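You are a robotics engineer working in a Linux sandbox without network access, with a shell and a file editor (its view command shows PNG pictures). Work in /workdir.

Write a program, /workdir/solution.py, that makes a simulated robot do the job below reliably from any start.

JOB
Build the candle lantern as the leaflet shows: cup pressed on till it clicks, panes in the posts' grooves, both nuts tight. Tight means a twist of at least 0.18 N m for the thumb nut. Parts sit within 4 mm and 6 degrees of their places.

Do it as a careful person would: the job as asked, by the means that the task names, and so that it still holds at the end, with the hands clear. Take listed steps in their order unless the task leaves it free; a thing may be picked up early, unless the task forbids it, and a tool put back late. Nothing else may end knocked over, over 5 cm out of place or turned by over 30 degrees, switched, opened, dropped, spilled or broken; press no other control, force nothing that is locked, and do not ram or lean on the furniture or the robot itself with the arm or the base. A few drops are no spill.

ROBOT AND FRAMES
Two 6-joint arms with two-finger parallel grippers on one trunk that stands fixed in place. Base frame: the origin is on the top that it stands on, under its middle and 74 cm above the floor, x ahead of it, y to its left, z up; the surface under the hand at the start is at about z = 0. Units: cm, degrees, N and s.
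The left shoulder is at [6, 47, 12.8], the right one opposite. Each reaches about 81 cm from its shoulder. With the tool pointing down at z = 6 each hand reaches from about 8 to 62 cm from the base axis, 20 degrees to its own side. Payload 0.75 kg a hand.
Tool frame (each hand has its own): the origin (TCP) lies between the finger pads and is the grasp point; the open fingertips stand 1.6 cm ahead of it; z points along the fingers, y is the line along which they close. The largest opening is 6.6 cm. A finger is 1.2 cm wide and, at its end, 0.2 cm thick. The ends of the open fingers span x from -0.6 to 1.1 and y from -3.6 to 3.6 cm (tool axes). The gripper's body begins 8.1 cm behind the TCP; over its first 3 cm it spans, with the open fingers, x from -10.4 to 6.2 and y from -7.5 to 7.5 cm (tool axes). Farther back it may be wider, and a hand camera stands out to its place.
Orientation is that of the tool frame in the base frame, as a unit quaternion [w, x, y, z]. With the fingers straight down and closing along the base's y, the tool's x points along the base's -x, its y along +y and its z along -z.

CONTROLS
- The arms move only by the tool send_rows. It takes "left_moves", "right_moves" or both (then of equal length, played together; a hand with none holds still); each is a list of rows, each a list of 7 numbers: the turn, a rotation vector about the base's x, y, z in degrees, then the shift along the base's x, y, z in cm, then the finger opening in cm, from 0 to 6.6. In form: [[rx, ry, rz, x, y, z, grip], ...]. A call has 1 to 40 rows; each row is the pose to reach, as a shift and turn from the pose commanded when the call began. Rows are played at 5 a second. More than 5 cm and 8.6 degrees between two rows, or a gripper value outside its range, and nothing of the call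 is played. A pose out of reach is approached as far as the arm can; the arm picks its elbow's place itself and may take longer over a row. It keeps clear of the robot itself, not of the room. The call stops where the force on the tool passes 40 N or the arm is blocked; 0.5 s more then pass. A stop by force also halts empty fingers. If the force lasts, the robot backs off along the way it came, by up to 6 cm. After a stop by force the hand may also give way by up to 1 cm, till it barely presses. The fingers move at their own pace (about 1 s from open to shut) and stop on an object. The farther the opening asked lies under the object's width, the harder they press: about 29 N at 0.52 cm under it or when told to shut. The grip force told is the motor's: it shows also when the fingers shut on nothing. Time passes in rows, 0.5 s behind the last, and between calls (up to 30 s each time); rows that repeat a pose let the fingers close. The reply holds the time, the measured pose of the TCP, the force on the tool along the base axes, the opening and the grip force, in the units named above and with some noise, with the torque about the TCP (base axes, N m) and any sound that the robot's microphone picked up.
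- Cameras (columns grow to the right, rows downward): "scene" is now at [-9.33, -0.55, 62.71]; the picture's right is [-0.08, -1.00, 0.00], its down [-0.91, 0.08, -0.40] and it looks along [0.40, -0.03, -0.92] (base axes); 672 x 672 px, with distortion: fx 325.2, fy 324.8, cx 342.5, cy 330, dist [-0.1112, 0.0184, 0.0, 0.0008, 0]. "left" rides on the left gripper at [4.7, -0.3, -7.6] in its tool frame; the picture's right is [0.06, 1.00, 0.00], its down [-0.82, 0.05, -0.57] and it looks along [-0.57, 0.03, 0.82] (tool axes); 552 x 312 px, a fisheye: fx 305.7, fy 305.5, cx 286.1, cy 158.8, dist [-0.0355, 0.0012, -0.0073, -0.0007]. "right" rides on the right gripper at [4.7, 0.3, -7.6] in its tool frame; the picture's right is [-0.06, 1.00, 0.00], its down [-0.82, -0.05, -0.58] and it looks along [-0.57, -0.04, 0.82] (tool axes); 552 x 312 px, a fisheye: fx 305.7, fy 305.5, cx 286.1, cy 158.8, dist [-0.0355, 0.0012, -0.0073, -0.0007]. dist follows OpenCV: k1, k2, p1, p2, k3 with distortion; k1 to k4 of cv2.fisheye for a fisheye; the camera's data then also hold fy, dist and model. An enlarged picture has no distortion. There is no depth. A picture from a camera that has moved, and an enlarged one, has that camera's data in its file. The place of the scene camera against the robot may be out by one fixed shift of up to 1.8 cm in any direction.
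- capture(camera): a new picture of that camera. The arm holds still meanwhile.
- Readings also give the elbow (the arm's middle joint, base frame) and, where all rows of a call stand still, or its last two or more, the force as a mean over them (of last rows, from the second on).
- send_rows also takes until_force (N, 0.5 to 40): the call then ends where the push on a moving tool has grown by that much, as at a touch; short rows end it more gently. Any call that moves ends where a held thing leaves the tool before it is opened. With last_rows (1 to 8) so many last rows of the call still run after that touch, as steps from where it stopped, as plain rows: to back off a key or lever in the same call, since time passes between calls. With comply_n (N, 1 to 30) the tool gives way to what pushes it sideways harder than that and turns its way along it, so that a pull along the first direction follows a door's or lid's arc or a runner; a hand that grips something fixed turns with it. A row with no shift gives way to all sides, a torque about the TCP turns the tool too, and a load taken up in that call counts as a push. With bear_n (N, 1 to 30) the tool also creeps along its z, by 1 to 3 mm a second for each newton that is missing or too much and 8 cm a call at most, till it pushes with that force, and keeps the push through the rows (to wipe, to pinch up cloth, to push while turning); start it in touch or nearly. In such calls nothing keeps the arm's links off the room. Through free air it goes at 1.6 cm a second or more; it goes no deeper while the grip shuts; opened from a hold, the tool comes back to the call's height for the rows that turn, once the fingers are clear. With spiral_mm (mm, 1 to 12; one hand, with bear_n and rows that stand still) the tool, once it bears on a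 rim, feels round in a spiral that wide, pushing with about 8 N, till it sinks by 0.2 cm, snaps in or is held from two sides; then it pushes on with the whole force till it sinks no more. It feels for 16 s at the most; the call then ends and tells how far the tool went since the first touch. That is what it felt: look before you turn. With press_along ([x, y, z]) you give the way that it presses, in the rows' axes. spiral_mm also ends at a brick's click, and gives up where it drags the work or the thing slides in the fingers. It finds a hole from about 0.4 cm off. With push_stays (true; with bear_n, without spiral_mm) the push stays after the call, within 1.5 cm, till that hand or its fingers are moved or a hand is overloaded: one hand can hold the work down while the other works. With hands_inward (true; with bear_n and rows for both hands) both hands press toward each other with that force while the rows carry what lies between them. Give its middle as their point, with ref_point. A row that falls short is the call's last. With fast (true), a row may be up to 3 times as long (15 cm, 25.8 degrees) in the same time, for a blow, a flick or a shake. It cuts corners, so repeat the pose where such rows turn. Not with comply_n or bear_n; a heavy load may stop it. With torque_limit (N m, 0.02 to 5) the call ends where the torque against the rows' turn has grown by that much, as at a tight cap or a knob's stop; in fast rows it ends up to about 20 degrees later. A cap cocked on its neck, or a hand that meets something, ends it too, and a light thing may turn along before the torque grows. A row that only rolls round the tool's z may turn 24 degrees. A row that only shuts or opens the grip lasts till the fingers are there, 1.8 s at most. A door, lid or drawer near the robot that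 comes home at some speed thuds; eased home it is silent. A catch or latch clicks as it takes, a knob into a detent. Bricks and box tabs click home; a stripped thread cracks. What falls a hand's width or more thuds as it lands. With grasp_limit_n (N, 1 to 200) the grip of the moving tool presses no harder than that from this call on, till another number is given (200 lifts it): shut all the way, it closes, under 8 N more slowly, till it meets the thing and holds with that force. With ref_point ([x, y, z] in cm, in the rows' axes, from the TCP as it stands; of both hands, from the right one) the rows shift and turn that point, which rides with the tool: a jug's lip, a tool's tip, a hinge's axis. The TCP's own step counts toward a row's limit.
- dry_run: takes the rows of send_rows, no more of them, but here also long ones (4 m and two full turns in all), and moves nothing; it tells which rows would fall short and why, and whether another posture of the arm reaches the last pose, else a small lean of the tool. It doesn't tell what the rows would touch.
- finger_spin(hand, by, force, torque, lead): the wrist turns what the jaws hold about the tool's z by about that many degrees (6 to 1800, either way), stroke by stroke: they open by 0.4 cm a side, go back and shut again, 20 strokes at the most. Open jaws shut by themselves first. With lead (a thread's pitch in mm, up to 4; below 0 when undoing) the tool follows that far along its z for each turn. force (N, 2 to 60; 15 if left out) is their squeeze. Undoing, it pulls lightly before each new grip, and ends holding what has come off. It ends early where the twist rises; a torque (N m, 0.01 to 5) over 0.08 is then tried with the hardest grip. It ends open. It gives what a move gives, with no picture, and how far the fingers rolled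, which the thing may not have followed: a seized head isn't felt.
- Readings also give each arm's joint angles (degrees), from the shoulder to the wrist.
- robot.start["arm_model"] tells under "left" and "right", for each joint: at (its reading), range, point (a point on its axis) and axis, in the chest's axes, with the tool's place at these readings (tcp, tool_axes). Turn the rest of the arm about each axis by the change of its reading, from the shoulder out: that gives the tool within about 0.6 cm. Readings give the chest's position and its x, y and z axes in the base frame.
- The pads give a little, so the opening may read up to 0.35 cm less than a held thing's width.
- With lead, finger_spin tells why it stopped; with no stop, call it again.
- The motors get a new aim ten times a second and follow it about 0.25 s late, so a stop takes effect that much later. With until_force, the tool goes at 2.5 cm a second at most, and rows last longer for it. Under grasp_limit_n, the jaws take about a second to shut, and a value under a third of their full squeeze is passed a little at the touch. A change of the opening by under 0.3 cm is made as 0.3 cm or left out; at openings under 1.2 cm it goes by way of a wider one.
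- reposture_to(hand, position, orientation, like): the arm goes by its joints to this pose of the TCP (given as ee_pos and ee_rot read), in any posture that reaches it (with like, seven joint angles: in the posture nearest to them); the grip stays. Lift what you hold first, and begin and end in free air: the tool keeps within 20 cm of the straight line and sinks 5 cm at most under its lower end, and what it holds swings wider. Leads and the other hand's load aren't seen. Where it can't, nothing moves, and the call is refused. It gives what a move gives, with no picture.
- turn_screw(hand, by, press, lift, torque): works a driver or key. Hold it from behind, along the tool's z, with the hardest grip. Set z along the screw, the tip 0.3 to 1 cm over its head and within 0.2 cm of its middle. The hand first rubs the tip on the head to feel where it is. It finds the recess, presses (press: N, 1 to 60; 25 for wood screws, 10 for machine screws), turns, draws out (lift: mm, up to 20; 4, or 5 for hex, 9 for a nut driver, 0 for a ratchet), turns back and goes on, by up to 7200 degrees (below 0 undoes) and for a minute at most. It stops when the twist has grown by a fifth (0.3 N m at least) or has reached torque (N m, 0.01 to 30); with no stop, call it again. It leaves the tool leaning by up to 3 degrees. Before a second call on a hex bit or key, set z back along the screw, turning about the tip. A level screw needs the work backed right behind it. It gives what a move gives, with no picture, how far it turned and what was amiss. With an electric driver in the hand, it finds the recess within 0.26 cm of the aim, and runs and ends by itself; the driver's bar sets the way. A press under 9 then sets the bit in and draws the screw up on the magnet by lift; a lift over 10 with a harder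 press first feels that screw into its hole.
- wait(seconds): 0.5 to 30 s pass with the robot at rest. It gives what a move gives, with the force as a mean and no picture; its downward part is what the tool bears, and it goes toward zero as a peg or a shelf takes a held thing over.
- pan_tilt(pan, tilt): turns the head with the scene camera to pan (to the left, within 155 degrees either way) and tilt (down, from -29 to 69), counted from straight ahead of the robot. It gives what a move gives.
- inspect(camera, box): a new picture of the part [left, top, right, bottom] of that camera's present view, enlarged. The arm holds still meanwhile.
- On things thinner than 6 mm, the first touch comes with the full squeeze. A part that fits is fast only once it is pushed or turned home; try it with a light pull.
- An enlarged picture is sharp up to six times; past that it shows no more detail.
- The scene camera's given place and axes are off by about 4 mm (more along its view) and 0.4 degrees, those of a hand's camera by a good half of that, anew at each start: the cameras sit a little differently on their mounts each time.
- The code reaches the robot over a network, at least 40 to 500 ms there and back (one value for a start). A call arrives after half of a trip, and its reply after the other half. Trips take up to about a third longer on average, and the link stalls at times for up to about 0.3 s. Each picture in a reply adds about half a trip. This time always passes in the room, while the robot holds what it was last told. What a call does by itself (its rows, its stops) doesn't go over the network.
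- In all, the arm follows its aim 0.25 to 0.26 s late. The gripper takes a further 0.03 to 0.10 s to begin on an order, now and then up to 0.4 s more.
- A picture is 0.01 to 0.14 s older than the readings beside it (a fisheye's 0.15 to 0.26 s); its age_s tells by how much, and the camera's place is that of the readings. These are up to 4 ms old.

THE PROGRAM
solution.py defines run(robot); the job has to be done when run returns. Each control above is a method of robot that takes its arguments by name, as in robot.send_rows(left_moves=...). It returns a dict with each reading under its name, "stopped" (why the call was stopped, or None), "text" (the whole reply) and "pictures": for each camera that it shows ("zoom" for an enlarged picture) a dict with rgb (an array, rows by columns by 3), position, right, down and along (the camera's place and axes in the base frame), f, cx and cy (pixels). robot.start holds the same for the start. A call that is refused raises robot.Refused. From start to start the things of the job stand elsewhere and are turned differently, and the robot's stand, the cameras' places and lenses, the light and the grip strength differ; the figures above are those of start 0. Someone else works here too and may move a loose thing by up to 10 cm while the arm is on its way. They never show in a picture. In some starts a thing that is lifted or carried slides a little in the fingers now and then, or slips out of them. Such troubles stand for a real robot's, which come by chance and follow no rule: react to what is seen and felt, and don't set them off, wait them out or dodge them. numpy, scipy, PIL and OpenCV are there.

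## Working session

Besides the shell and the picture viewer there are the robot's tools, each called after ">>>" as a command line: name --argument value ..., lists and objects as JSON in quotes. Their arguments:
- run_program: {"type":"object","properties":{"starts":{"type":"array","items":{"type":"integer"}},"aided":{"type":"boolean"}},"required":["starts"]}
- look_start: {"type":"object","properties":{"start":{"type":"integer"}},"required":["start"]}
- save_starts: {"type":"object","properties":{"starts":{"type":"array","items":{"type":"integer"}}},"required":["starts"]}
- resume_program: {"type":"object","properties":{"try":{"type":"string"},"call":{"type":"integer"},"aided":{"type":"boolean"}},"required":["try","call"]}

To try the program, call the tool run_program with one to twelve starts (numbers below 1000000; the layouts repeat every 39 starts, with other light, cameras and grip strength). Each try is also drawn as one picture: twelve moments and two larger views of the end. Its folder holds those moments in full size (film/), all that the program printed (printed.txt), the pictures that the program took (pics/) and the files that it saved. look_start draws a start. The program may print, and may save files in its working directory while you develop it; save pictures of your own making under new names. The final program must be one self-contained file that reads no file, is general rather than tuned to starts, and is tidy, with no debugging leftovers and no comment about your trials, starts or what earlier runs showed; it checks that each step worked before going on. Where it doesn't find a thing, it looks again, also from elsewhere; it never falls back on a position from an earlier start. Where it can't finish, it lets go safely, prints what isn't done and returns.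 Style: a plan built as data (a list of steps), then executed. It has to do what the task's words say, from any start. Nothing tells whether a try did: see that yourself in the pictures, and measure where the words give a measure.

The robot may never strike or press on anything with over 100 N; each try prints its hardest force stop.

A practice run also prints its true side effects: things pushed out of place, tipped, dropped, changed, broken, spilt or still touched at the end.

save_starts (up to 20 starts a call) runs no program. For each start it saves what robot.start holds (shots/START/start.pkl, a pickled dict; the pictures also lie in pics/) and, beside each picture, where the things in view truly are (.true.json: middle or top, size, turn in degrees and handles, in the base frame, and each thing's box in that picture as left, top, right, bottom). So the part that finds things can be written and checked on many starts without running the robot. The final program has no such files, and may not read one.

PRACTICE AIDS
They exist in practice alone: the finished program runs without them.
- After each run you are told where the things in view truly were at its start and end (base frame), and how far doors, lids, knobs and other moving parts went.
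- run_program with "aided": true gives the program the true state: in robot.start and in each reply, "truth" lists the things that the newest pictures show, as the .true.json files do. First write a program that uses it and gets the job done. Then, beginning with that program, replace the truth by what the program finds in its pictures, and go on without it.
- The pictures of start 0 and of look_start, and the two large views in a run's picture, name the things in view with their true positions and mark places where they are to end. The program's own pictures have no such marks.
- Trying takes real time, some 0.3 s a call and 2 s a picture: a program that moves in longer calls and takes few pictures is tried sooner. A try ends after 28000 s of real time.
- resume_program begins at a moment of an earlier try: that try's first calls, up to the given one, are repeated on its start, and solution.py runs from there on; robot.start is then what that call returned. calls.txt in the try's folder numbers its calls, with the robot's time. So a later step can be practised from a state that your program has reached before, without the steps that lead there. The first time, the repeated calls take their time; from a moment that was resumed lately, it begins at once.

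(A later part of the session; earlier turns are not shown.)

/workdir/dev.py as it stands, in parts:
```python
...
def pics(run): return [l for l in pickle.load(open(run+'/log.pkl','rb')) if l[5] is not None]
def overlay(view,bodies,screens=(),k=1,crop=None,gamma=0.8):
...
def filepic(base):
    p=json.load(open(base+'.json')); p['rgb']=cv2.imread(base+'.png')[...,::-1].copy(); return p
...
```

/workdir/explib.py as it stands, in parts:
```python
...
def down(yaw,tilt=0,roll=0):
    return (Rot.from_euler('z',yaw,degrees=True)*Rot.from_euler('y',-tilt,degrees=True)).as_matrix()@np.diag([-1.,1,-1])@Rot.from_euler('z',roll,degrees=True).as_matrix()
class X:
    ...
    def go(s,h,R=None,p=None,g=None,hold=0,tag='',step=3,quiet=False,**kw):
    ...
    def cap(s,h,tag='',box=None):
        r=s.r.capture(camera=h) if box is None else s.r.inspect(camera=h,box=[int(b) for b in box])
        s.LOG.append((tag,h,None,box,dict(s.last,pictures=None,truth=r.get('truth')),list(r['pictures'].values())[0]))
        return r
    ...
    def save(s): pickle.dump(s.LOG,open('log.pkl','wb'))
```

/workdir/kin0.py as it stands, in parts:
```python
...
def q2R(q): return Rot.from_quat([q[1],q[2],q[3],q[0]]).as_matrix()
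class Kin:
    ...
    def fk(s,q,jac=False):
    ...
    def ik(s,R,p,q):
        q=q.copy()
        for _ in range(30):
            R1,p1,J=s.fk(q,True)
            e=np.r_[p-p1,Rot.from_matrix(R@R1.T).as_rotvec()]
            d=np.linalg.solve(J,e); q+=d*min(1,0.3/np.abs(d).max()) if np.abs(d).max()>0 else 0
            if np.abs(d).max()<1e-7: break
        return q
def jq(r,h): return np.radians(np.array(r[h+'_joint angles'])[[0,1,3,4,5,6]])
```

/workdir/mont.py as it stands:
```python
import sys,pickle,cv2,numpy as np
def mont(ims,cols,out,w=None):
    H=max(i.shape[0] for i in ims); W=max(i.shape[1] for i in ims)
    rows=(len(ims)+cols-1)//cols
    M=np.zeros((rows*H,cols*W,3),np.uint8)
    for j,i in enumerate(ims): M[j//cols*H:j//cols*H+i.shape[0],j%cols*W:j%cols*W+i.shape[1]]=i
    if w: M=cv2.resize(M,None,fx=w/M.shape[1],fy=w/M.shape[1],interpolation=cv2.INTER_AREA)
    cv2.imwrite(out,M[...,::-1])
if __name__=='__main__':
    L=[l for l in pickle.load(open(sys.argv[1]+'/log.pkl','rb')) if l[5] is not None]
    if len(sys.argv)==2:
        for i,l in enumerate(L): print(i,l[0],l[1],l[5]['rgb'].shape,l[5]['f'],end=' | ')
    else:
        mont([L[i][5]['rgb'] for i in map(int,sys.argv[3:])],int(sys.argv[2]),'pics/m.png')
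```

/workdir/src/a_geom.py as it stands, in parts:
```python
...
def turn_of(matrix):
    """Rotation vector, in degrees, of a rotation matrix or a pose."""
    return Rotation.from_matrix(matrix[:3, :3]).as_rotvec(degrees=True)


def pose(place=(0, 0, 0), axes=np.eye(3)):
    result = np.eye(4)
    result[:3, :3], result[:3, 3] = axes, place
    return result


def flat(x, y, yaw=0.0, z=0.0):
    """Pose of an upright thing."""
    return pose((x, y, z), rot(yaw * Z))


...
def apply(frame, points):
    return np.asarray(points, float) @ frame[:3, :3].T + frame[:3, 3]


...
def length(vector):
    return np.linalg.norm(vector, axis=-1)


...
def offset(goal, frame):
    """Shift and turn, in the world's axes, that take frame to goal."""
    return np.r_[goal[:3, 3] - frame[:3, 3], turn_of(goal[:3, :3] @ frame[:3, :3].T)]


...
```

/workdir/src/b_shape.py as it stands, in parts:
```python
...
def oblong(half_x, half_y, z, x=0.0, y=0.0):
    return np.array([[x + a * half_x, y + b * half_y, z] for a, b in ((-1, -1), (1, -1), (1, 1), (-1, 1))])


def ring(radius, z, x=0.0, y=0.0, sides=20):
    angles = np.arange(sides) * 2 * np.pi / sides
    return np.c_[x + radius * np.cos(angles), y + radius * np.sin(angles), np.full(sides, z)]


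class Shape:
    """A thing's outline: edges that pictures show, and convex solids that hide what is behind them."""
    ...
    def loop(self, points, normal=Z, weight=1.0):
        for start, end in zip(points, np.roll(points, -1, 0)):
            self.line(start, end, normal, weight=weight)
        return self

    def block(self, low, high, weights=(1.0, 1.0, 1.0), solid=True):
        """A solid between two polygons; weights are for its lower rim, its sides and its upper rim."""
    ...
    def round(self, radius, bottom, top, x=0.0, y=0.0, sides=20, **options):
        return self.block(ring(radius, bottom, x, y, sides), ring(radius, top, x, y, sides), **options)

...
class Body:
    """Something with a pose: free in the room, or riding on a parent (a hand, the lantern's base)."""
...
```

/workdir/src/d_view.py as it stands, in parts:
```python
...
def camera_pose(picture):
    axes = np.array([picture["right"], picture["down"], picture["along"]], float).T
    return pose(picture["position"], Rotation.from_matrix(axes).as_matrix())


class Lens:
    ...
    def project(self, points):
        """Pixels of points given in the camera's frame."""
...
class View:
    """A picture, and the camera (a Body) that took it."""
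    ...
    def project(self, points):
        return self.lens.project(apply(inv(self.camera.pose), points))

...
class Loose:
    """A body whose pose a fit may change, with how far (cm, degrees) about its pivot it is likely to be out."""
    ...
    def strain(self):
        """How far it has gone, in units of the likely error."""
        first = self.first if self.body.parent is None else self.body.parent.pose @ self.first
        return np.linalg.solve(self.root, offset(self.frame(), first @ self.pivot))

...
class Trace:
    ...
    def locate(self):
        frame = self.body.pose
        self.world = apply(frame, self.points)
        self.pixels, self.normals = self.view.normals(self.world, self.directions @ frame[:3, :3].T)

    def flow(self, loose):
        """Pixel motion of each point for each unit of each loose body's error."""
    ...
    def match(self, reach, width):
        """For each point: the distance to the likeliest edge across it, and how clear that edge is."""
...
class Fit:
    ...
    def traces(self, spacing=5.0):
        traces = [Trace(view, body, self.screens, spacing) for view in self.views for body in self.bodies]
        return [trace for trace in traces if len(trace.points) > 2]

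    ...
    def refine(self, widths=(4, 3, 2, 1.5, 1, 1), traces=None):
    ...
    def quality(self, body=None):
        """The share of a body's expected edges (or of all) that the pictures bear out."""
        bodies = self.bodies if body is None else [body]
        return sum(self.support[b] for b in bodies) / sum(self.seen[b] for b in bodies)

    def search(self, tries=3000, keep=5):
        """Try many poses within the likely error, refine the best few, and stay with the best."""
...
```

View /workdir/pics/m.png

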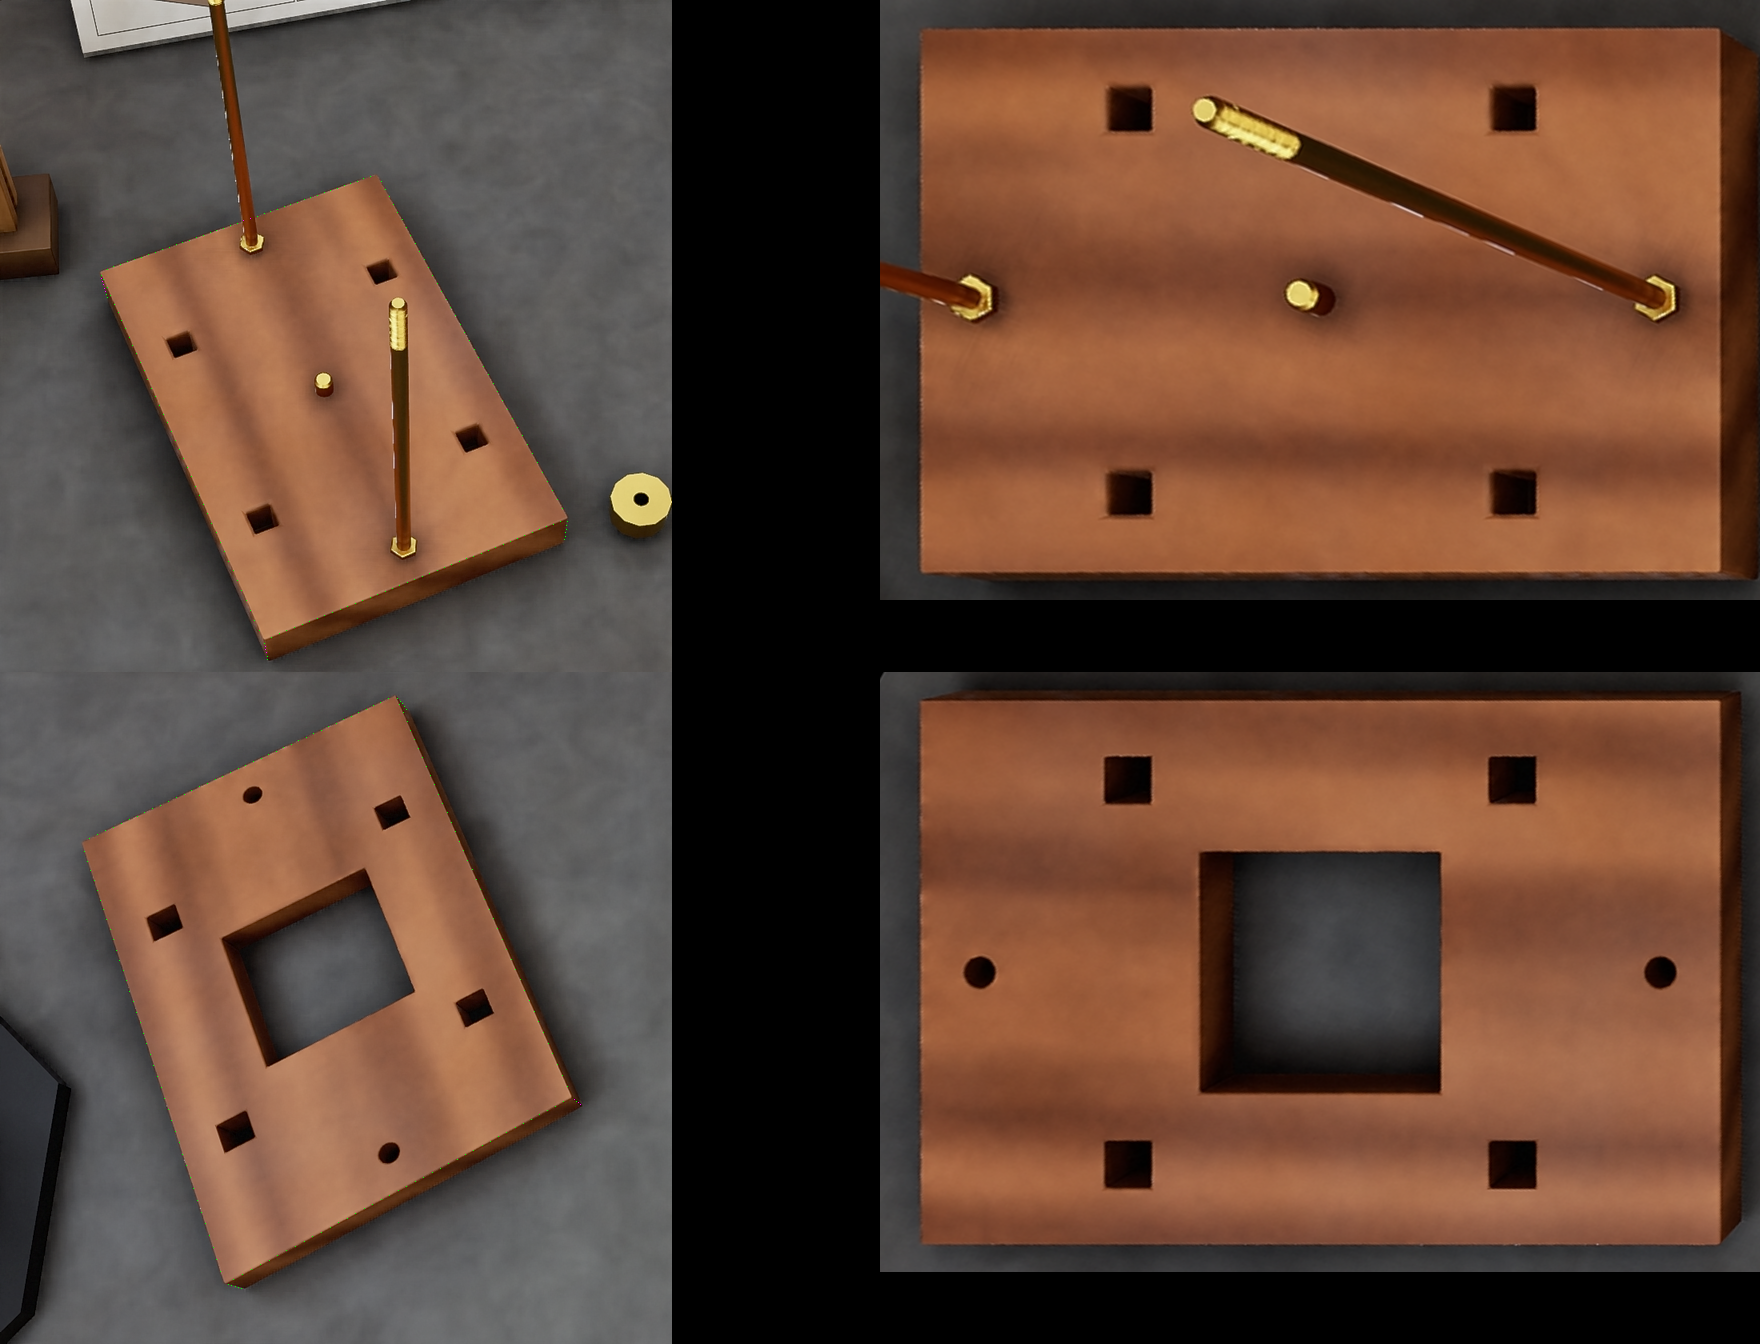

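```bash
cd /workdir; cat > parfit.py <<'E'
from dev import *
def parfit(make,par,items,rounds=4,free=None):
    """items: list of (view,[bodies using make's shape],[other bodies],loose-list)"""
    names=free or list(par)
    for rd in range(rounds):
        sh=make(**par); H=np.zeros((len(names),)*2); g=np.zeros(len(names)); Q=[]
        D=[(make(**dict(par,**{n:par[n]+1e-3})).edges[:,:6]-sh.edges[:,:6])/1e-3 for n in names]
        for view,mine,others,loose in items:
            for b in mine: b.shape=sh
            f=Fit([view],mine+others,loose); f.refine((3,2,1.5,1) if rd<2 else (1.5,1)); Q.append(f.quality())
            A=[];B=[];W=[];G=[]
            for t in f.traces(3.0):
                t.locate(); w=(3,2,1.2,1,1,1,1,1)[rd]; gap,clear=t.match(int(2*w+1),w)
                A.append(np.einsum("ni,nij->nj",t.normals,t.flow(loose)))
                b=np.zeros((len(gap),len(names)))
                if t.body in mine:
                    a,d=sh.edges[:,:3],sh.edges[:,3:6]-sh.edges[:,:3]
                    s=(np.einsum('nej,ej->ne',t.points[:,None]-a,d)/(d*d).sum(1)).clip(0,1)
                    e=length(a+s[...,None]*d-t.points[:,None]).argmin(1); s=s[np.arange(len(e)),e][:,None]
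                    for k in range(len(names)):
                        dp=D[k][e,:3]*(1-s)+D[k][e,3:]*s
                        b[:,k]=np.sum((view.project(apply(t.body.pose,t.points+0.01*dp))-t.pixels)*t.normals,1)*100
                B.append(b);G.append(gap);W.append(t.weights*clear/(1+(gap/(0.8*w))**2)**2)
            A,B,W,G=[np.concatenate(x) for x in (A,B,W,G)]
            AA=A.T@(A*W[:,None])+np.eye(A.shape[1]); AB=A.T@(B*W[:,None])
            H+=B.T@(B*W[:,None])-AB.T@np.linalg.solve(AA,AB); g+=B.T@(G*W)-AB.T@np.linalg.solve(AA,A.T@(G*W)-np.concatenate([l.strain() for l in loose]))
        C=np.linalg.inv(H+np.eye(len(names))*4); d=C@g
        for n,x in zip(names,d): par[n]+=x
    print(' '.join('%s=%.3f(%.3f)'%(n,par[n],np.sqrt(C[k,k])) for k,n in enumerate(names)),'Q',np.array(Q))
    return par
def mkview(p):
    return View(p,Body('cam',None,camera_pose(p)))
E
cat > t2.py <<'E'
from parfit import *
def base(T=2.2,h=4.8,s=0.58,r=8.5,rr=0.3,top=19.0,sr=0.38,sh=0.8,hexr=0.6,hexh=0.3):
    b=Shape().box(10,6.8,0,T,weights=(0.3,0.5,1))
    for i in(-1,1):
        for j in(-1,1): b.loop(oblong(s,s,T,i*h,j*h))
        b.round(rr,T+hexh,top,i*r,0,weights=(0,1,1))
        b.block(ring(hexr,T,i*r,0,6),ring(hexr,T+hexh,i*r,0,6),weights=(.5,0,1))
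    b.round(sr,T,T+sh)
    return b
def frame(T=1.6,h=4.8,s=0.59,r=8.5,rr=0.4,w=3.0):
    b=Shape().box(10,6.8,0,T,weights=(0.3,0.5,1))
    for i in(-1,1):
        for j in(-1,1): b.loop(oblong(s,s,T,i*h,j*h))
        b.loop(ring(rr,T,i*r,0))
    b.loop(oblong(w,w,T))
    return b
import inspect
dflt=lambda f:{k:v.default for k,v in inspect.signature(f).parameters.items()}
if __name__=='__main__':
    L=pics('runs/005_start5'); items=[];ims=[]
    for i in (10,11,12,13,14,15,16,17,18,19,22,23,24,25):
        v=mkview(L[i][5]); b=Body('b',base(),flat(31.1,-0.7,-163)); lo=[Loose(v.camera,1.0,3.5)]
        t=time.time(); f=Fit([v],[b],lo).search(); print(i,'%.2f q %.2f'%(time.time()-t,f.quality()),offset(v.camera.pose,camera_pose(L[i][5])))
        if i%2: items.append((v,[b],[],lo))
    v=mkview(filepic('runs/003_start5/pics/008_zoom')); b=Body('b',base(),flat(31.1,-0.7,-163)); lo=[Loose(v.camera,1.0,0.5)]; Fit([v],[b],lo).search(); items.append((v,[b],[],lo))
    parfit(base,dflt(base),items)
    ims=[overlay(v,m) for v,m,_,_ in items[3:6]]
    items=[]
    for p in (L[8][5],L[9][5],filepic('runs/003_start5/pics/009_zoom')):
        v=mkview(p); b=Body('b',frame(),flat(13.7,26.9,-157)); lo=[Loose(v.camera,1.0,3.5)]; Fit([v],[b],lo).search(); items.append((v,[b],[],lo))
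    parfit(frame,dflt(frame),items)
    mont(ims,3,'pics/m.png')
E
python3 t2.py
```

```text
10 0.22 q 0.82 [ 0.16 -0.44 -0.02  0.36 -3.5  -4.91]
11 0.38 q 0.80 [ 0.18 -0.42  0.04  0.4  -3.39 -4.97]
12 0.20 q 0.81 [-0.16 -0.71 -0.17 -0.13 -2.5  -3.77]
13 0.37 q 0.81 [-0.18 -0.68 -0.12 -0.14 -2.45 -3.84]
14 0.21 q 0.86 [-0.04 -0.85  0.11  0.57 -2.93 -4.35]
15 0.37 q 0.83 [-0.03 -0.91  0.21  0.78 -2.9  -4.4 ]
16 0.20 q 0.81 [-0.33 -0.45 -0.27 -0.64 -2.8  -3.75]
17 0.40 q 0.78 [-0.3  -0.43 -0.22 -0.67 -2.67 -3.85]
18 0.23 q 0.75 [ 0.31 -0.2   0.28  0.74 -4.14 -5.99]
19 0.34 q 0.72 [ 0.22 -0.24  0.23  0.79 -4.27 -5.88]
22 0.20 q 0.77 [ 0.05  0.06  0.14 -0.52 -0.1  -3.28]
23 0.35 q 0.80 [ 0.04  0.02  0.16 -0.55 -0.09 -3.31]
24 0.21 q 0.80 [-0.06  0.1   0.31 -0.81  1.   -2.87]
25 0.36 q 0.81 [-0.09  0.03  0.24 -0.67  0.85 -2.93]
T=2.119(0.017) h=4.798(0.003) s=0.542(0.003) r=8.502(0.003) rr=0.277(0.001) top=18.919(0.024) sr=0.368(0.007) sh=0.691(0.016) hexr=0.586(0.006) hexh=0.297(0.014) Q [0.86 0.89 0.89 0.84 0.78 0.86 0.84 0.89]
T=1.548(0.037) h=4.804(0.004) s=0.586(0.003) r=8.508(0.010) rr=0.387(0.007) w=3.016(0.003) Q [0.79 0.75 0.96]
```

View /workdir/pics/m.png

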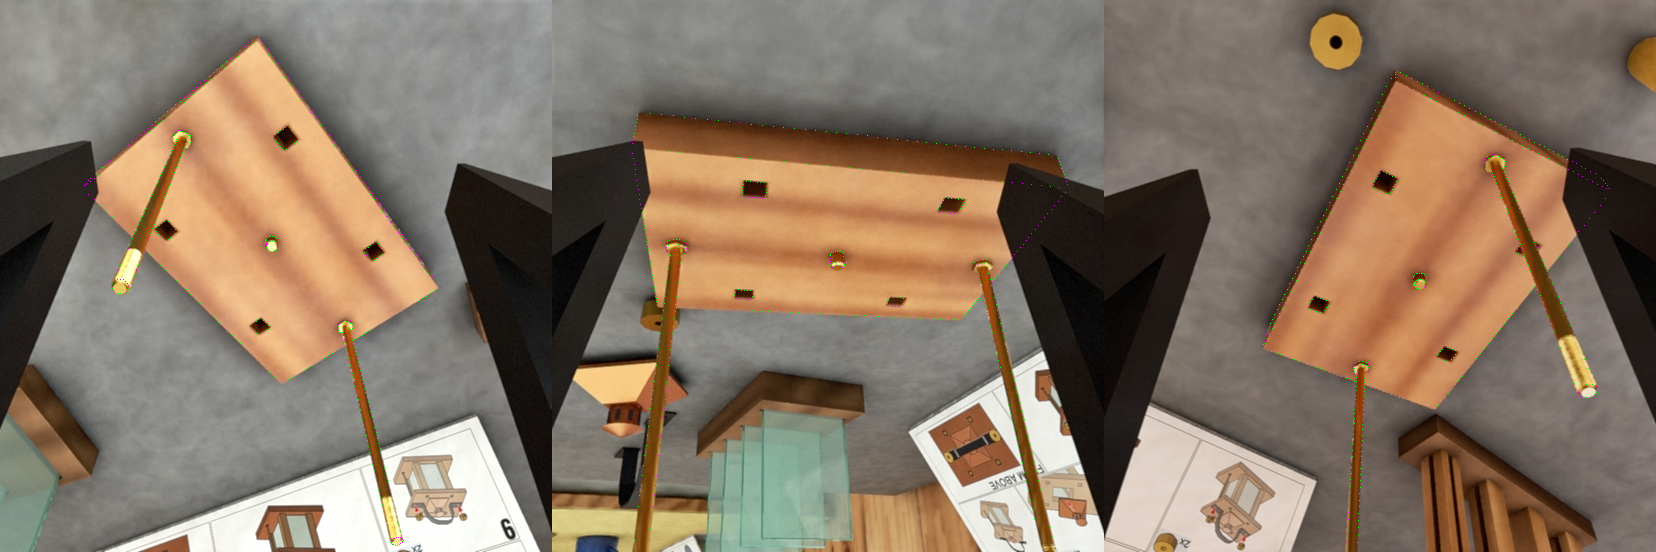

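```bash
cd /workdir; cat > solution.py <<'E'
import sys; sys.path.insert(0,'/workdir')
from explib import *
def run(robot):
    x=X(robot); rng=np.random.default_rng(1)
    T={t['name']:t for t in robot.start['truth']} if isinstance(robot.start['truth'],list) else None
    print(type(robot.start['truth']))
    for h,targets,n in (('left',[[31.1,-0.7,4],[13.7,26.9,1.6]],44),('right',[[31.1,-0.7,4]],30)):
        K=x.K[h]; q=jq(x.last,h); sy=47 if h=='left' else -47
        x.go(h,p=[30,sy*0.7,30])
        k=0
        while k<n:
            tg=np.array(targets[0 if k<28 else -1])+rng.normal(0,2,3)*[1,1,0]
            rad=np.degrees(np.arctan2(tg[1]-sy,tg[0]-6))
            R=down(rad+rng.uniform(-40,40),rng.uniform(-20,45),rng.uniform(-150,150)); al=R@[-0.45,0,0.89]
            p=tg-rng.uniform(22,42)*al-R@[4.7,0,-7.6]
            if p[2]<23 or p[2]>36 or np.hypot(*p[:2])<20 or p[0]<12 or p[0]>42: continue
            if (p+R@[-10.4,0,-8])[2]<24: continue
            try: q1=K.ik(R,p,q)
            except Exception: continue
            R1,p1=K.fk(q1)
            if np.abs(p1-p).max()>0.01 or (q1<K.rng[:,0]+0.1).any() or (q1>K.rng[:,1]-0.1).any() or q1[2]<0.4 or q1[4]<0.3 or abs(q1[3])>1.2 or abs(q1[5]-q[5])>2.4: continue
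            q=q1; k+=1
            x.go(h,R,p,hold=2,tag='cal',quiet=True); x.cap(h,'cal%d'%(k>28 and h=='left'))
        R=x.cmd[h][0]
        x.go(h,down(-40*np.sign(sy)),[25,sy*0.7,28])
    x.go('right',down(0),[18,-30,24])
    x.view('right',[24.9,-26.6,3],20,60,40,tag='hood',z=2)
    x.go('right',down(0),[18,-30,24])
    x.view('right',[29.8,-45.3,3],26,0,0,tag='strap',z=2)
    x.go('right',down(50),[18,-28,24])
    x.view('right',[12.7,-19.2,2],18,80,35,tag='cup',z=3)
    x.go('right',down(50),[18,-28,24]); x.go('right',down(-40),[25,-60,30])
    x.cap('scene','strap',[510,210,620,320]); x.cap('scene','candle',[305,345,365,405])
    x.save()
E
```

```text
(no output)
```

>>> run_program --starts '[5]' --aided true

```text
start 5: the program ran to its end; ended at 241 s after 168 calls; force stops 0; side effects: none; picture: runs/006_start5/film.png
truly, at the start (base frame, cm): lantern base middle [31.1, -0.7, 9.5], turned -163.0 degrees; beeswax candle middle [14.0, -1.1, 3.5], turned 154.0 degrees; corner post middle [42.5, 30.4, 8.5], turned -90.0 degrees; glass pane middle [40.5, -24.4, 7.0], turned 0.0 degrees; corner post middle [42.5, 24.8, 8.5], turned 0.0 degrees; glass pane middle [40.5, -29.4, 7.0], turned 0.0 degrees; corner post middle [42.5, 19.2, 8.5], turned -90.0 degrees; glass pane middle [40.5, -34.6, 7.0], turned 0.0 degrees; corner post middle [42.5, 13.6, 8.5], turned 180.0 degrees; glass pane middle [40.5, -39.4, 7.0], turned 0.0 degrees; top frame middle [13.7, 26.9, 0.8], turned -157.0 degrees; copper hood middle [24.9, -26.6, 2.8], turned 123.0 degrees; strap handle middle [29.8, -45.3, 3.8], turned -92.0 degrees; candle cup middle [12.7, -19.2, 1.7], turned 74.0 degrees; thumb nut middle [24.4, -13.4, 0.8], turned 17.0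 degrees; thumb nut middle [43.1, -49.9, 0.8], turned 27.0 degrees
truly, at the end (base frame, cm): lantern base middle [31.1, -0.7, 9.5], turned -163.0 degrees; beeswax candle middle [14.0, -1.1, 3.5], turned 154.0 degrees; corner post middle [42.5, 30.4, 8.5], turned -90.0 degrees; glass pane middle [40.5, -24.4, 7.0], turned 0.0 degrees; corner post middle [42.5, 24.8, 8.5], turned 0.0 degrees; glass pane middle [40.5, -29.4, 7.0], turned 0.0 degrees; corner post middle [42.5, 19.2, 8.5], turned -90.0 degrees; glass pane middle [40.5, -34.6, 7.0], turned 0.0 degrees; corner post middle [42.5, 13.6, 8.5], turned 180.0 degrees; glass pane middle [40.5, -39.4, 7.0], turned 0.0 degrees; top frame middle [13.7, 26.9, 0.8], turned -157.0 degrees; copper hood middle [24.9, -26.6, 2.8], turned 123.0 degrees; strap handle middle [29.8, -45.3, 3.8], turned -92.0 degrees; candle cup middle [12.7, -19.2, 1.7], turned 74.0 degrees; thumb nut middle [24.4, -13.4, 0.8], turned 17.0 degrees; thumb nut middle [43.1, -49.9, 0.8], turned 27.0 degrees
<class 'list'>
 left t 2.0 p [30.  32.9 30. ] err [ 0.2   0.07 -0.39] [ 0.7  0.2 -0. ] F [-1.4, 0.8, -5.9] g 6.6 0.0 None 
 left t 124.4 p [25.  32.9 28. ] err [ 0.26 -0.11  0.17] [-0.3 -0.2 -0.3] F [5.6, -4.7, 3.6] g 6.6 0.1 None 
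 right t 126.0 p [ 30.  -32.9  30. ] err [ 0.06 -0.16 -0.09] [-0.5  0.1  0. ] F [6.6, 3.4, 4.9] g 6.6 0.1 None 
 right t 221.4 p [ 25.  -32.9  28. ] err [0.03 0.26 0.15] [ 0.5 -0.1  0.3] F [5.0, 3.8, 3.2] g 6.6 0.0 None 
 right t 223.1 p [ 18. -30.  24.] err [0.   0.01 0.35] [-0.6 -0.1  0.1] F [4.0, 4.3, 4.6] g 6.6 0.1 None 
hood right t 225.9 p [ 19.51 -35.94   5.43] err [-0.2  0.   1.1] [-0.6  0.8 -1.8] F [-0.9, 2.0, 2.3] g 6.6 0.0 None 
 right t 228.8 p [ 18. -30.  24.] err [-0.22 -0.02  0.56] [-1.   0.5 -1.5] F [-2.9, -2.9, -4.9] g 6.6 0.0 None 
strap right t 231.0 p [ 19.68 -45.3   16.72] err [-0.11  0.21  1.09] [-0.5  1.1 -1.9] F [3.2, 1.9, 3.6] g 6.6 0.0 None 
 right t 233.3 p [ 18. -28.  24.] err [-0.22  0.02  0.53] [-1.3  0.  -2.5] F [-2.5, -3.2, -4.9] g 6.6 0.0 None 
cup right t 235.9 p [ 11.2  -27.73   4.68] err [-0.02  0.12  0.84] [-0.6  0.7 -1.9] F [0.4, 1.0, 4.3] g 6.6 0.0 None 
 right t 238.1 p [ 18. -28.  24.] err [-0.39  0.22  0.62] [-1.   0.2 -1.8] F [-2.5, -3.8, -4.9] g 6.6 0.0 None 
 right t 241.2 p [ 25. -60.  30.] err [-0.12  0.34  0.65] [ 0.1  1.3 -1.7] F [-4.5, 1.8, -4.9] g 6.6 0.1 None
```

```bash
cd /workdir; cat > t3.py <<'E'
from t2 import *
from kin0 import *
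A=pickle.load(open('runs/006_start5/log.pkl','rb'))
for l in A:
    if l[5] is None:
        r=l[4]; e=np.array(r[l[1]+'_ee_pos'])-l[3]
        if r['stopped'] or np.abs(e).max()>1.3: print(l[0],l[1],e,r['stopped'],[t for t in r['text'].split('\n') if ':' not in t or 'short' in t])
L=pics('runs/006_start5'); out=[]
B=base(T=2.15,s=0.54,rr=0.28,top=18.95,sr=.37,sh=.7); F=frame()
for l in L:
    if not l[0].startswith('cal'): continue
    v=mkview(l[5]); b=Body('b',B,flat(31.1,-0.7,-163)) if l[0]=='cal0' else Body('b',F,flat(13.7,26.9,-157))
    f=Fit([v],[b],[Loose(v.camera,0.8,3.5)]).search(6000)
    out.append((l[1],l[0],f.quality(),f.seen[b],camera_pose(l[5]),v.camera.pose,l[4],f.doubt))
    print('%s %.2f/%d'%(l[1][0],f.quality(),f.seen[b]),end=' ')
pickle.dump(out,open('cal5.pkl','wb'))
mont([cv2.resize((255*(l[5]['rgb']/255)**0.7).astype(np.uint8),(552,552)) for l in L[-8:] if l[5]['rgb'].shape[0]>400],3,'pics/m.png')
E
python3 t3.py
```

```text
cal right [ 0.    0.25 -1.34] None []
l 0.80/285 l 0.86/205 l 0.87/222 l 0.81/252 l 0.76/268 l 0.85/259 l 0.89/209 l 0.86/235 l 0.82/219 l 0.88/219 l 0.80/260 l 0.84/246 l 0.74/282 l 0.79/245 l 0.85/215 l 0.81/227 l 0.76/242 l 0.85/230 l 0.88/194 l 0.80/230 l 0.81/226 l 0.83/243 l 0.79/240 l 0.88/243 l 0.86/243 l 0.80/229 l 0.85/221 l 0.87/244 l 0.93/154 l 0.88/182 l 0.93/166 l 0.86/181 l 0.86/184 l 0.92/179 l 0.87/200 l 0.89/180 l 0.92/184 l 0.92/193 l 0.91/183 l 0.94/183 l 0.88/190 l 0.89/161 l 0.92/171 l 0.90/178 r 0.84/232 r 0.86/258 r 0.77/252 r 0.87/209 r 0.88/216 r 0.83/274 r 0.85/250 r 0.74/231 r 0.78/217 r 0.86/212 r 0.86/205 r 0.85/217 r 0.84/243 r 0.77/229 r 0.84/238 r 0.86/247 r 0.81/246 r 0.89/218 r 0.78/286 r 0.83/268 r 0.87/255 r 0.89/202 r 0.86/228 r 0.86/224 r 0.78/269 r 0.76/218 r 0.80/262 r 0.89/214 r 0.88/207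 r 0.78/287 
```

View /workdir/pics/m.png

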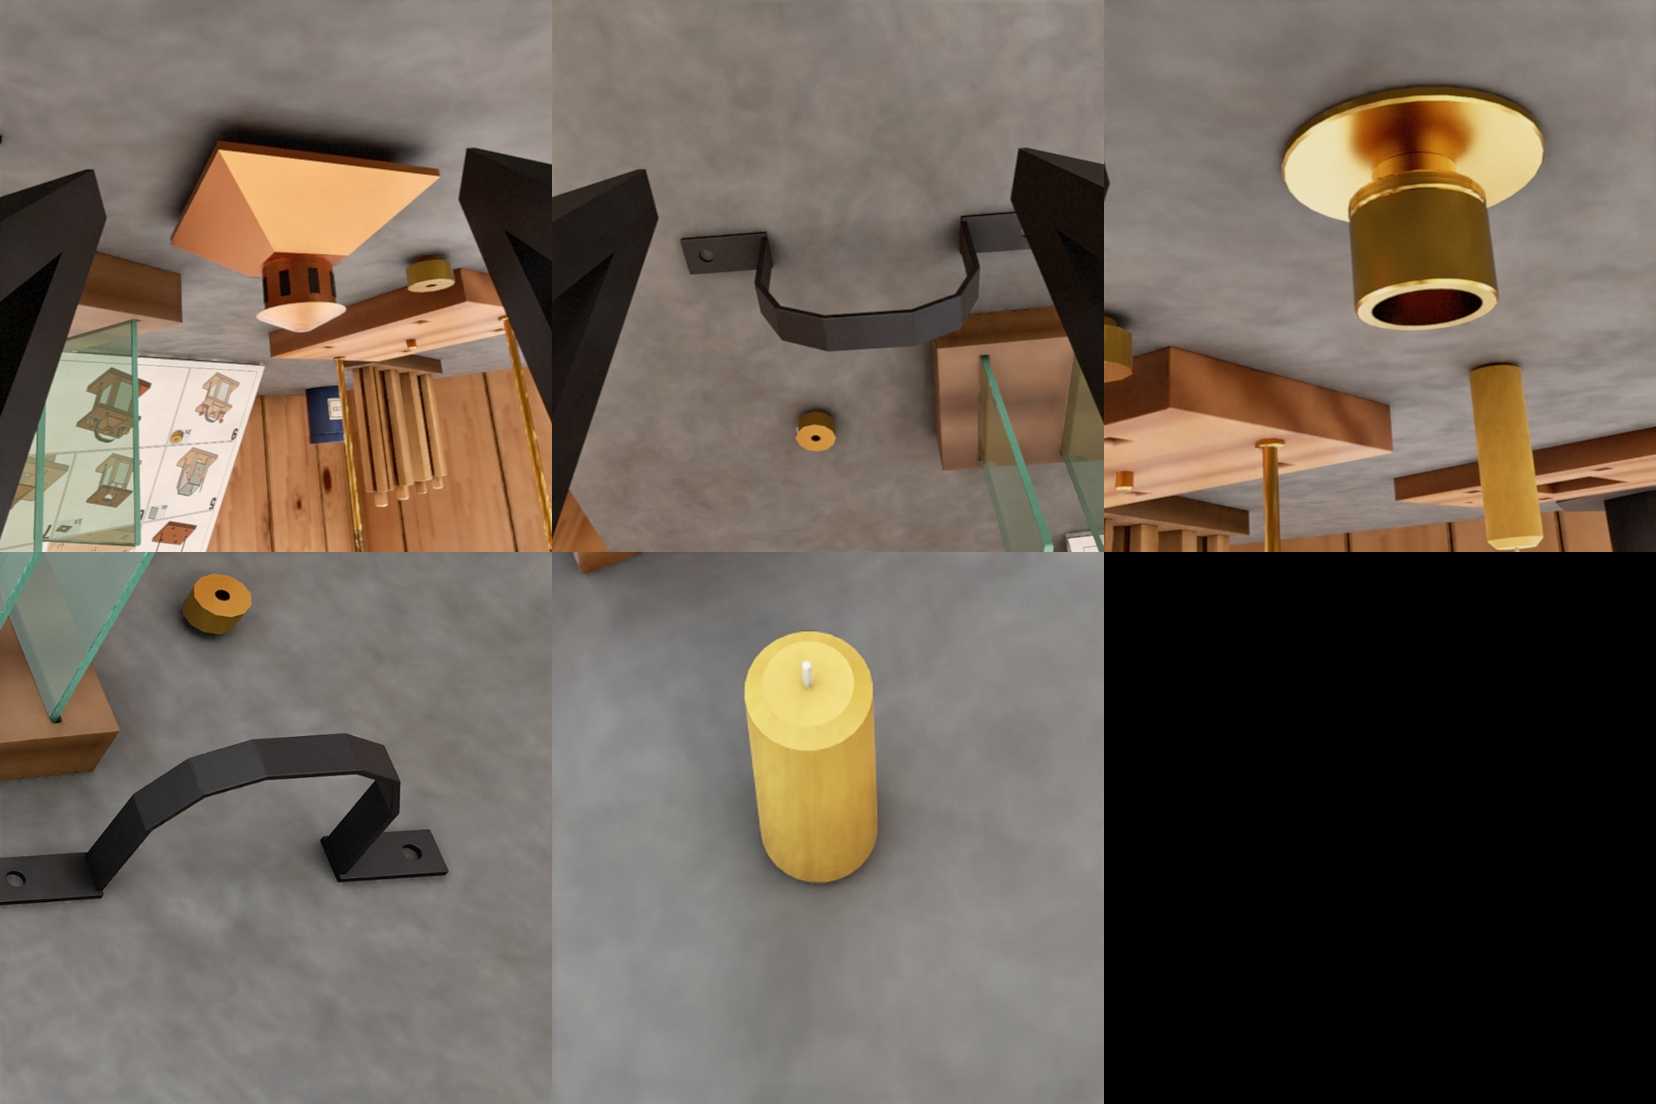

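```bash
cd /workdir; cat > t4.py <<'E'
from dev import *
from kin0 import *
from scipy.optimize import least_squares
s=pickle.load(open('shots/5/start.pkl','rb'))
A=pickle.load(open('runs/006_start5/log.pkl','rb'))
print(np.array([np.r_[np.array(l[4]['right_ee_pos'])-l[3],turn_of(q2R(l[4]['right_ee_rot'])@l[2].T),l[4]['t']] for l in A if l[5] is None and l[1]=='right'])[22:36])
out=pickle.load(open('cal5.pkl','rb'))
for h in('left','right'):
    K=Kin(s,h); D=[o for o in out if o[0]==h]
    T=[pose(o[6][h+'_ee_pos'],q2R(o[6][h+'_ee_rot'])) for o in D]
    M=[inv(t)@o[4] for t,o in zip(T,D)]
    print(h,'mount spread',np.std([offset(m,M[0]) for m in M],0), 'fk err',np.std([offset(t,pose(K.fk(jq(o[6],h))[1],K.fk(jq(o[6],h))[0])) for t,o in zip(T,D)],0))
    q=[K.ik(t[:3,:3],t[:3,3],jq(o[6],h)) for t,o in zip(T,D)]
    true=[o[5]@inv(m) for o,m in zip(D,M)]
    dq=np.degrees([K.ik(t[:3,:3],t[:3,3],x)-x for t,x in zip(true,q)])
    print('dq mean',dq.mean(0),'sd',dq.std(0))
    E=np.array([np.r_[(inv(t)@u)[:3,3],turn_of(inv(t)@u)] for t,u in zip(T,true)]); print('tool mean',E.mean(0),E.std(0))
    E=np.array([offset(u,t) for t,u in zip(T,true)]); print('world mean',E.mean(0),E.std(0))
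    if h=='left': print(np.c_[np.degrees(q).round(),dq][::2])
    pickle.dump((T,true,q),open('cal5%s.pkl'%h,'wb'))
E
python3 t4.py
```

```text
[[  0.16   0.39  -1.29  -2.15   2.01   0.38 192.1 ]
 [  0.18   0.39  -0.57  -0.27   1.14   0.3  196.7 ]
 [  0.24   0.12  -0.46  -0.42   0.9   -0.12 198.2 ]
 [ -0.1   -0.02  -0.25  -0.71  -0.31  -0.06 201.  ]
 [ -0.22  -0.07  -0.24  -1.43  -0.66   0.   204.3 ]
 [ -0.03   0.42  -0.7   -0.19   0.9   -0.12 208.5 ]
 [ -0.2   -0.07  -0.15   0.1    0.79  -0.32 210.2 ]
 [ -0.24   0.06  -0.45  -1.65   1.68  -0.07 214.7 ]
 [ -0.01   0.27  -1.04  -0.97   1.58   0.35 218.3 ]
 [  0.03   0.26   0.15   0.51  -0.06   0.35 221.4 ]
 [  0.     0.01   0.35  -0.57  -0.11   0.11 223.1 ]
 [ -0.2    0.     1.1   -0.6    0.76  -1.85 225.9 ]
 [ -0.22  -0.02   0.56  -1.03   0.46  -1.49 228.8 ]
 [ -0.11   0.21   1.09  -0.46   1.15  -1.95 231.  ]]
left mount spread [0.04 0.04 0.02 0.06 0.07 0.05] fk err [0.02 0.02 0.02 0.06 0.06 0.07]
dq mean [ 1.98  0.13 -0.41 -3.06 -1.25 -2.98] sd [0.67 0.56 0.72 0.26 0.45 0.68]
tool mean [-0.25  0.05 -0.1  -1.52  0.25  4.65] [0.45 0.41 0.12 1.74 2.3  0.79]
world mean [ 0.19 -0.49  0.14  0.67 -3.44 -4.4 ] [0.19 0.3  0.16 0.84 0.72 0.37]
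[[  49.     15.     70.      4.     89.    -72.      1.56    0.24   -0.17   -3.01   -1.64   -3.45]
 [  68.      5.     70.      2.    100.     23.      1.56    0.75   -1.07   -3.05   -0.9    -3.41]
 [  59.      2.     86.      5.     83.      9.      1.53    0.54   -0.97   -3.09   -0.77   -3.42]
 [  70.     25.     48.      1.    102.     87.      1.46    0.34   -0.42   -2.91   -1.3    -3.7 ]
 [  72.      8.     64.     -4.    105.     40.      1.16    1.03   -1.79   -2.68   -0.35   -3.88]
 [  59.     23.     52.      3.    111.     -5.      1.57    0.74   -1.17   -3.15   -0.91   -3.48]
 [  71.     14.     70.     -1.     96.     51.      1.31    0.62   -1.12   -2.74   -0.71   -3.63]
 [  64.      1.     91.      6.     64.     74.      1.56    0.28   -0.46   -3.12   -1.09   -3.2 ]
 [  81.    -15.    106.    -15.     74.     19.      1.51    0.36   -0.62   -2.88   -0.96   -3.71]
 [  74.     -8.    108.    -30.     53.    -67.      2.01    0.21   -0.15   -3.47   -1.16   -2.93]
 [  63.     -1.     79.     -6.     92.    -29.      1.93    0.51   -0.68   -3.38   -1.11   -3.12]
 [  62.     16.     58.      1.    104.     13.      1.71    0.59   -0.89   -3.21   -1.02   -3.23]
 [  37.     -3.     91.     15.     81.    -74.      1.85    0.07   -0.17   -3.38   -1.68   -3.02]
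 [  57.    -19.    104.      1.     76.    -26.      1.92    0.36   -0.48   -3.4    -1.26   -3.05]
 [ -28.    -52.    121.      7.    116.   -110.      3.05   -0.91   -0.26   -3.1    -1.08   -1.82]
 [  21.    -24.    102.     -0.    104.   -108.      2.53   -0.71    0.18   -3.15   -1.45   -2.48]
 [  42.    -36.    111.      0.    107.    -62.      3.84   -0.49   -0.1    -3.41   -1.32   -1.24]
 [  46.    -37.    119.      1.     98.    -65.      3.81   -0.26   -0.23   -3.44   -1.25   -1.19]
 [  39.    -14.    100.      0.    101.   -111.      2.13   -0.59    0.35   -2.87   -1.77   -2.83]
 [  45.    -32.    109.      1.     90.   -128.      2.21   -0.5     0.24   -2.97   -1.7    -2.72]
 [  61.    -34.    111.     -3.    113.    -29.      3.33   -0.03   -0.22   -2.99   -1.36   -1.7 ]
 [  56.      7.     71.     -9.    116.   -132.      1.71   -0.11   -0.08   -2.61   -1.62   -3.18]]
right mount spread [0.03 0.03 0.02 0.06 0.06 0.04] fk err [0.03 0.02 0.03 0.06 0.06 0.06]
dq mean [-0.08  0.2  -0.35 -0.52  0.57  3.22] sd [0.25 0.27 0.48 0.3  0.36 0.26]
tool mean [ 0.06 -0.08 -0.   -0.22  0.32  3.27] [0.17 0.18 0.05 0.46 0.42 0.17]
world mean [ 0.15 -0.17 -0.01 -0.31  0.59 -3.18] [0.11 0.07 0.08 0.6  0.46 0.27]
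```

```bash
cd /workdir; cat > t5.py <<'E'
from dev import *
from kin0 import *
from scipy.optimize import least_squares
s=pickle.load(open('shots/5/start.pkl','rb'))
A=pickle.load(open('runs/006_start5/log.pkl','rb'))
keys=set()
for l in A:
    if l[5] is None:
        keys|=set(l[4])
        if 218<l[4]['t']<229: print(l[4]['t'],l[4]['right_joint angles'],l[4]['right_ft_force'],l[3])
print(keys)
out=pickle.load(open('cal5.pkl','rb'))
for h in('left','right'):
    K=Kin(s,h); T,true,q=pickle.load(open('cal5%s.pkl'%h,'rb')); D=[o for o in out if o[0]==h]
    def grav(qq):
        R,p,J=K.fk(qq,True)
        return J[2]/50, J
    G=[grav(x) for x in q]
    def feats(i,kind):
        t=T[i]; J=G[i][1].copy(); Jd=np.r_[np.radians(J[:3]),J[3:]]; F=[]
        sh=np.array([6,47 if h=='left' else -47,12.8])
        def tw(o,Rm): 
            M=np.zeros((6,6)); M[:3,:3]=Rm; M[3:,3:]=Rm; M[:3,3:]=np.radians(np.cross(Rm.T,t[:3,3]-o).T); return M
        if 'j' in kind: F.append(Jd)
        if 'b' in kind: F.append(tw(sh,np.eye(3)))
        if 't' in kind: F.append(tw(t[:3,3],t[:3,:3]))
        if 'w' in kind: F.append(np.eye(6))
        if 'g' in kind: F.append(Jd*G[i][0])
        if 'q' in kind: F.append(Jd*q[i])
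        if 's' in kind: F+= [Jd*np.sin(q[i]),Jd*np.cos(q[i])]
        if 'f' in kind:
            r=D[i][6]; tau=J[:3].T@np.array(r[h+'_ft_force'])/100; F.append(Jd*tau/3)
        if 'o' in kind and h=='left': F.append(tw(np.array([13.7,26.9,0]),np.eye(3))[:,[0,1,5]]*(D[i][1]=='cal1')*0.1)
        return np.hstack(F)
    y=np.array([offset(u,t) for t,u in zip(T,true)]); W=np.array([1/.05]*3+[1/.15]*3)
    for kind in('wo','jo','wto','jto','jbto','jwto','jbtgo','jbtqo','jbtso','jbtgso','jbtfo','jwtgo'):
        Fm=np.array([feats(i,kind) for i in range(len(T))]); Aw=(Fm*W[:,None]).reshape(-1,Fm.shape[2])
        c=np.linalg.solve(Aw.T@Aw+np.eye(Fm.shape[2])/9,Aw.T@(y*W).ravel()); r=y-Fm@c
        print(h,kind,r.std(0), c if kind in('jbtgo','jbtfo') else '')
E
python3 t5.py
```

```text
218.3 [51.6, 16.8, 0.0, 66.7, 3.3, 89.6, -70.8] [8.6, 11.1, 3.3] [ 34.04 -10.05  24.43]
221.4 [36.8, -22.1, 0.0, 102.0, 0.3, 99.9, -3.6] [5.0, 3.8, 3.2] [ 25.  -32.9  28. ]
223.1 [55.2, -28.2, 0.0, 113.8, -0.4, 94.8, 55.1] [4.0, 4.3, 4.6] [ 18. -30.  24.]
225.9 [2.6, -51.3, 0.0, 169.5, 45.3, 47.3, -82.8] [-0.9, 2.0, 2.3] [ 19.51 -35.94   5.43]
228.8 [55.4, -28.0, 0.0, 113.3, -0.1, 95.9, 56.9] [-2.9, -2.9, -4.9] [ 18. -30.  24.]
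{'right_grip_width', 'text', 'left_grip_force', 'left_ee_rot', 'chest axes', 'right_mean force', 'truth', 't', 'left_joint angles', 'left_elbow', 'right_joint angles', 'chest position', 'left_grip_width', 'left_ee_pos', 'right_moment', 'right hand out of reach, approached as far as the arm can', "right joints allow a turn about the tool's z of", 'head pan, tilt', 'left_mean force', 'left_ft_force', 'right_ft_force', 'right_elbow', 'right_ee_rot', 'right_ee_pos', 'stopped', "left joints allow a turn about the tool's z of", 'right_grip_force', 'left_moment'}
left wo [0.18 0.21 0.16 0.84 0.72 0.37] 
left jo [0.09 0.08 0.05 0.26 0.25 0.11] 
left wto [0.14 0.16 0.17 0.75 0.57 0.43] 
left jto [0.07 0.05 0.05 0.13 0.15 0.09] 
left jbto [0.06 0.04 0.05 0.12 0.15 0.08] 
left jwto [0.06 0.05 0.05 0.14 0.15 0.08] 
left jbtgo [0.07 0.04 0.05 0.09 0.14 0.07] [ 0.66 -0.18 -0.18 -2.94 -1.63 -1.86 -0.16 -0.08  0.11  0.15  0.12 -0.66 -0.09  0.   -0.06 -0.24  0.2   1.86  0.   -0.25 -0.14 -0.35 -0.43 -0.   -1.88 -0.75  1.12]
left jbtqo [0.06 0.04 0.05 0.1  0.14 0.08] 
left jbtso [0.06 0.04 0.05 0.09 0.13 0.07] 
left jbtgso [0.06 0.04 0.05 0.08 0.13 0.07] 
left jbtfo [0.06 0.04 0.04 0.12 0.15 0.08] [ 0.65 -0.08 -0.17 -2.85 -1.59 -1.87 -0.14 -0.06  0.    0.32  0.13 -0.65 -0.07  0.   -0.16 -0.27  0.17  1.87  0.14 -0.04  0.03  0.02 -0.05 -0.05 -2.12 -0.44  1.15]
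left jwtgo [0.06 0.04 0.05 0.1  0.14 0.08] 
right wo [0.11 0.07 0.08 0.6  0.46 0.27] 
right jo [0.08 0.07 0.06 0.21 0.17 0.05] 
right wto [0.08 0.04 0.08 0.12 0.12 0.13] 
right jto [0.06 0.03 0.05 0.09 0.1  0.08] 
right jbto [0.04 0.03 0.04 0.07 0.1  0.06] 
right jwto [0.04 0.03 0.04 0.08 0.1  0.07] 
right jbtgo [0.04 0.03 0.04 0.07 0.09 0.06] [-0.11 -0.7  -0.45 -0.64  0.6   1.54 -0.13  0.14 -0.1  -0.78  0.64 -0.11 -0.   -0.09 -0.07 -0.18 -0.02  1.54  0.    0.31 -0.47  1.24  1.06 -0.  ]
right jbtqo [0.04 0.02 0.04 0.06 0.09 0.06] 
right jbtso [0.04 0.02 0.04 0.06 0.09 0.06] 
right jbtgso [0.04 0.02 0.04 0.06 0.09 0.06] 
right jbtfo [0.04 0.03 0.04 0.07 0.1  0.06] [-0.11 -0.71  0.14 -0.61  0.47  1.54 -0.08  0.19  0.04 -0.36  0.36 -0.11 -0.02 -0.09  0.09 -0.18  0.06  1.54  0.02 -0.04  0.03  0.04 -0.02  0.03]
right jwtgo [0.04 0.03 0.04 0.08 0.09 0.07] 
```

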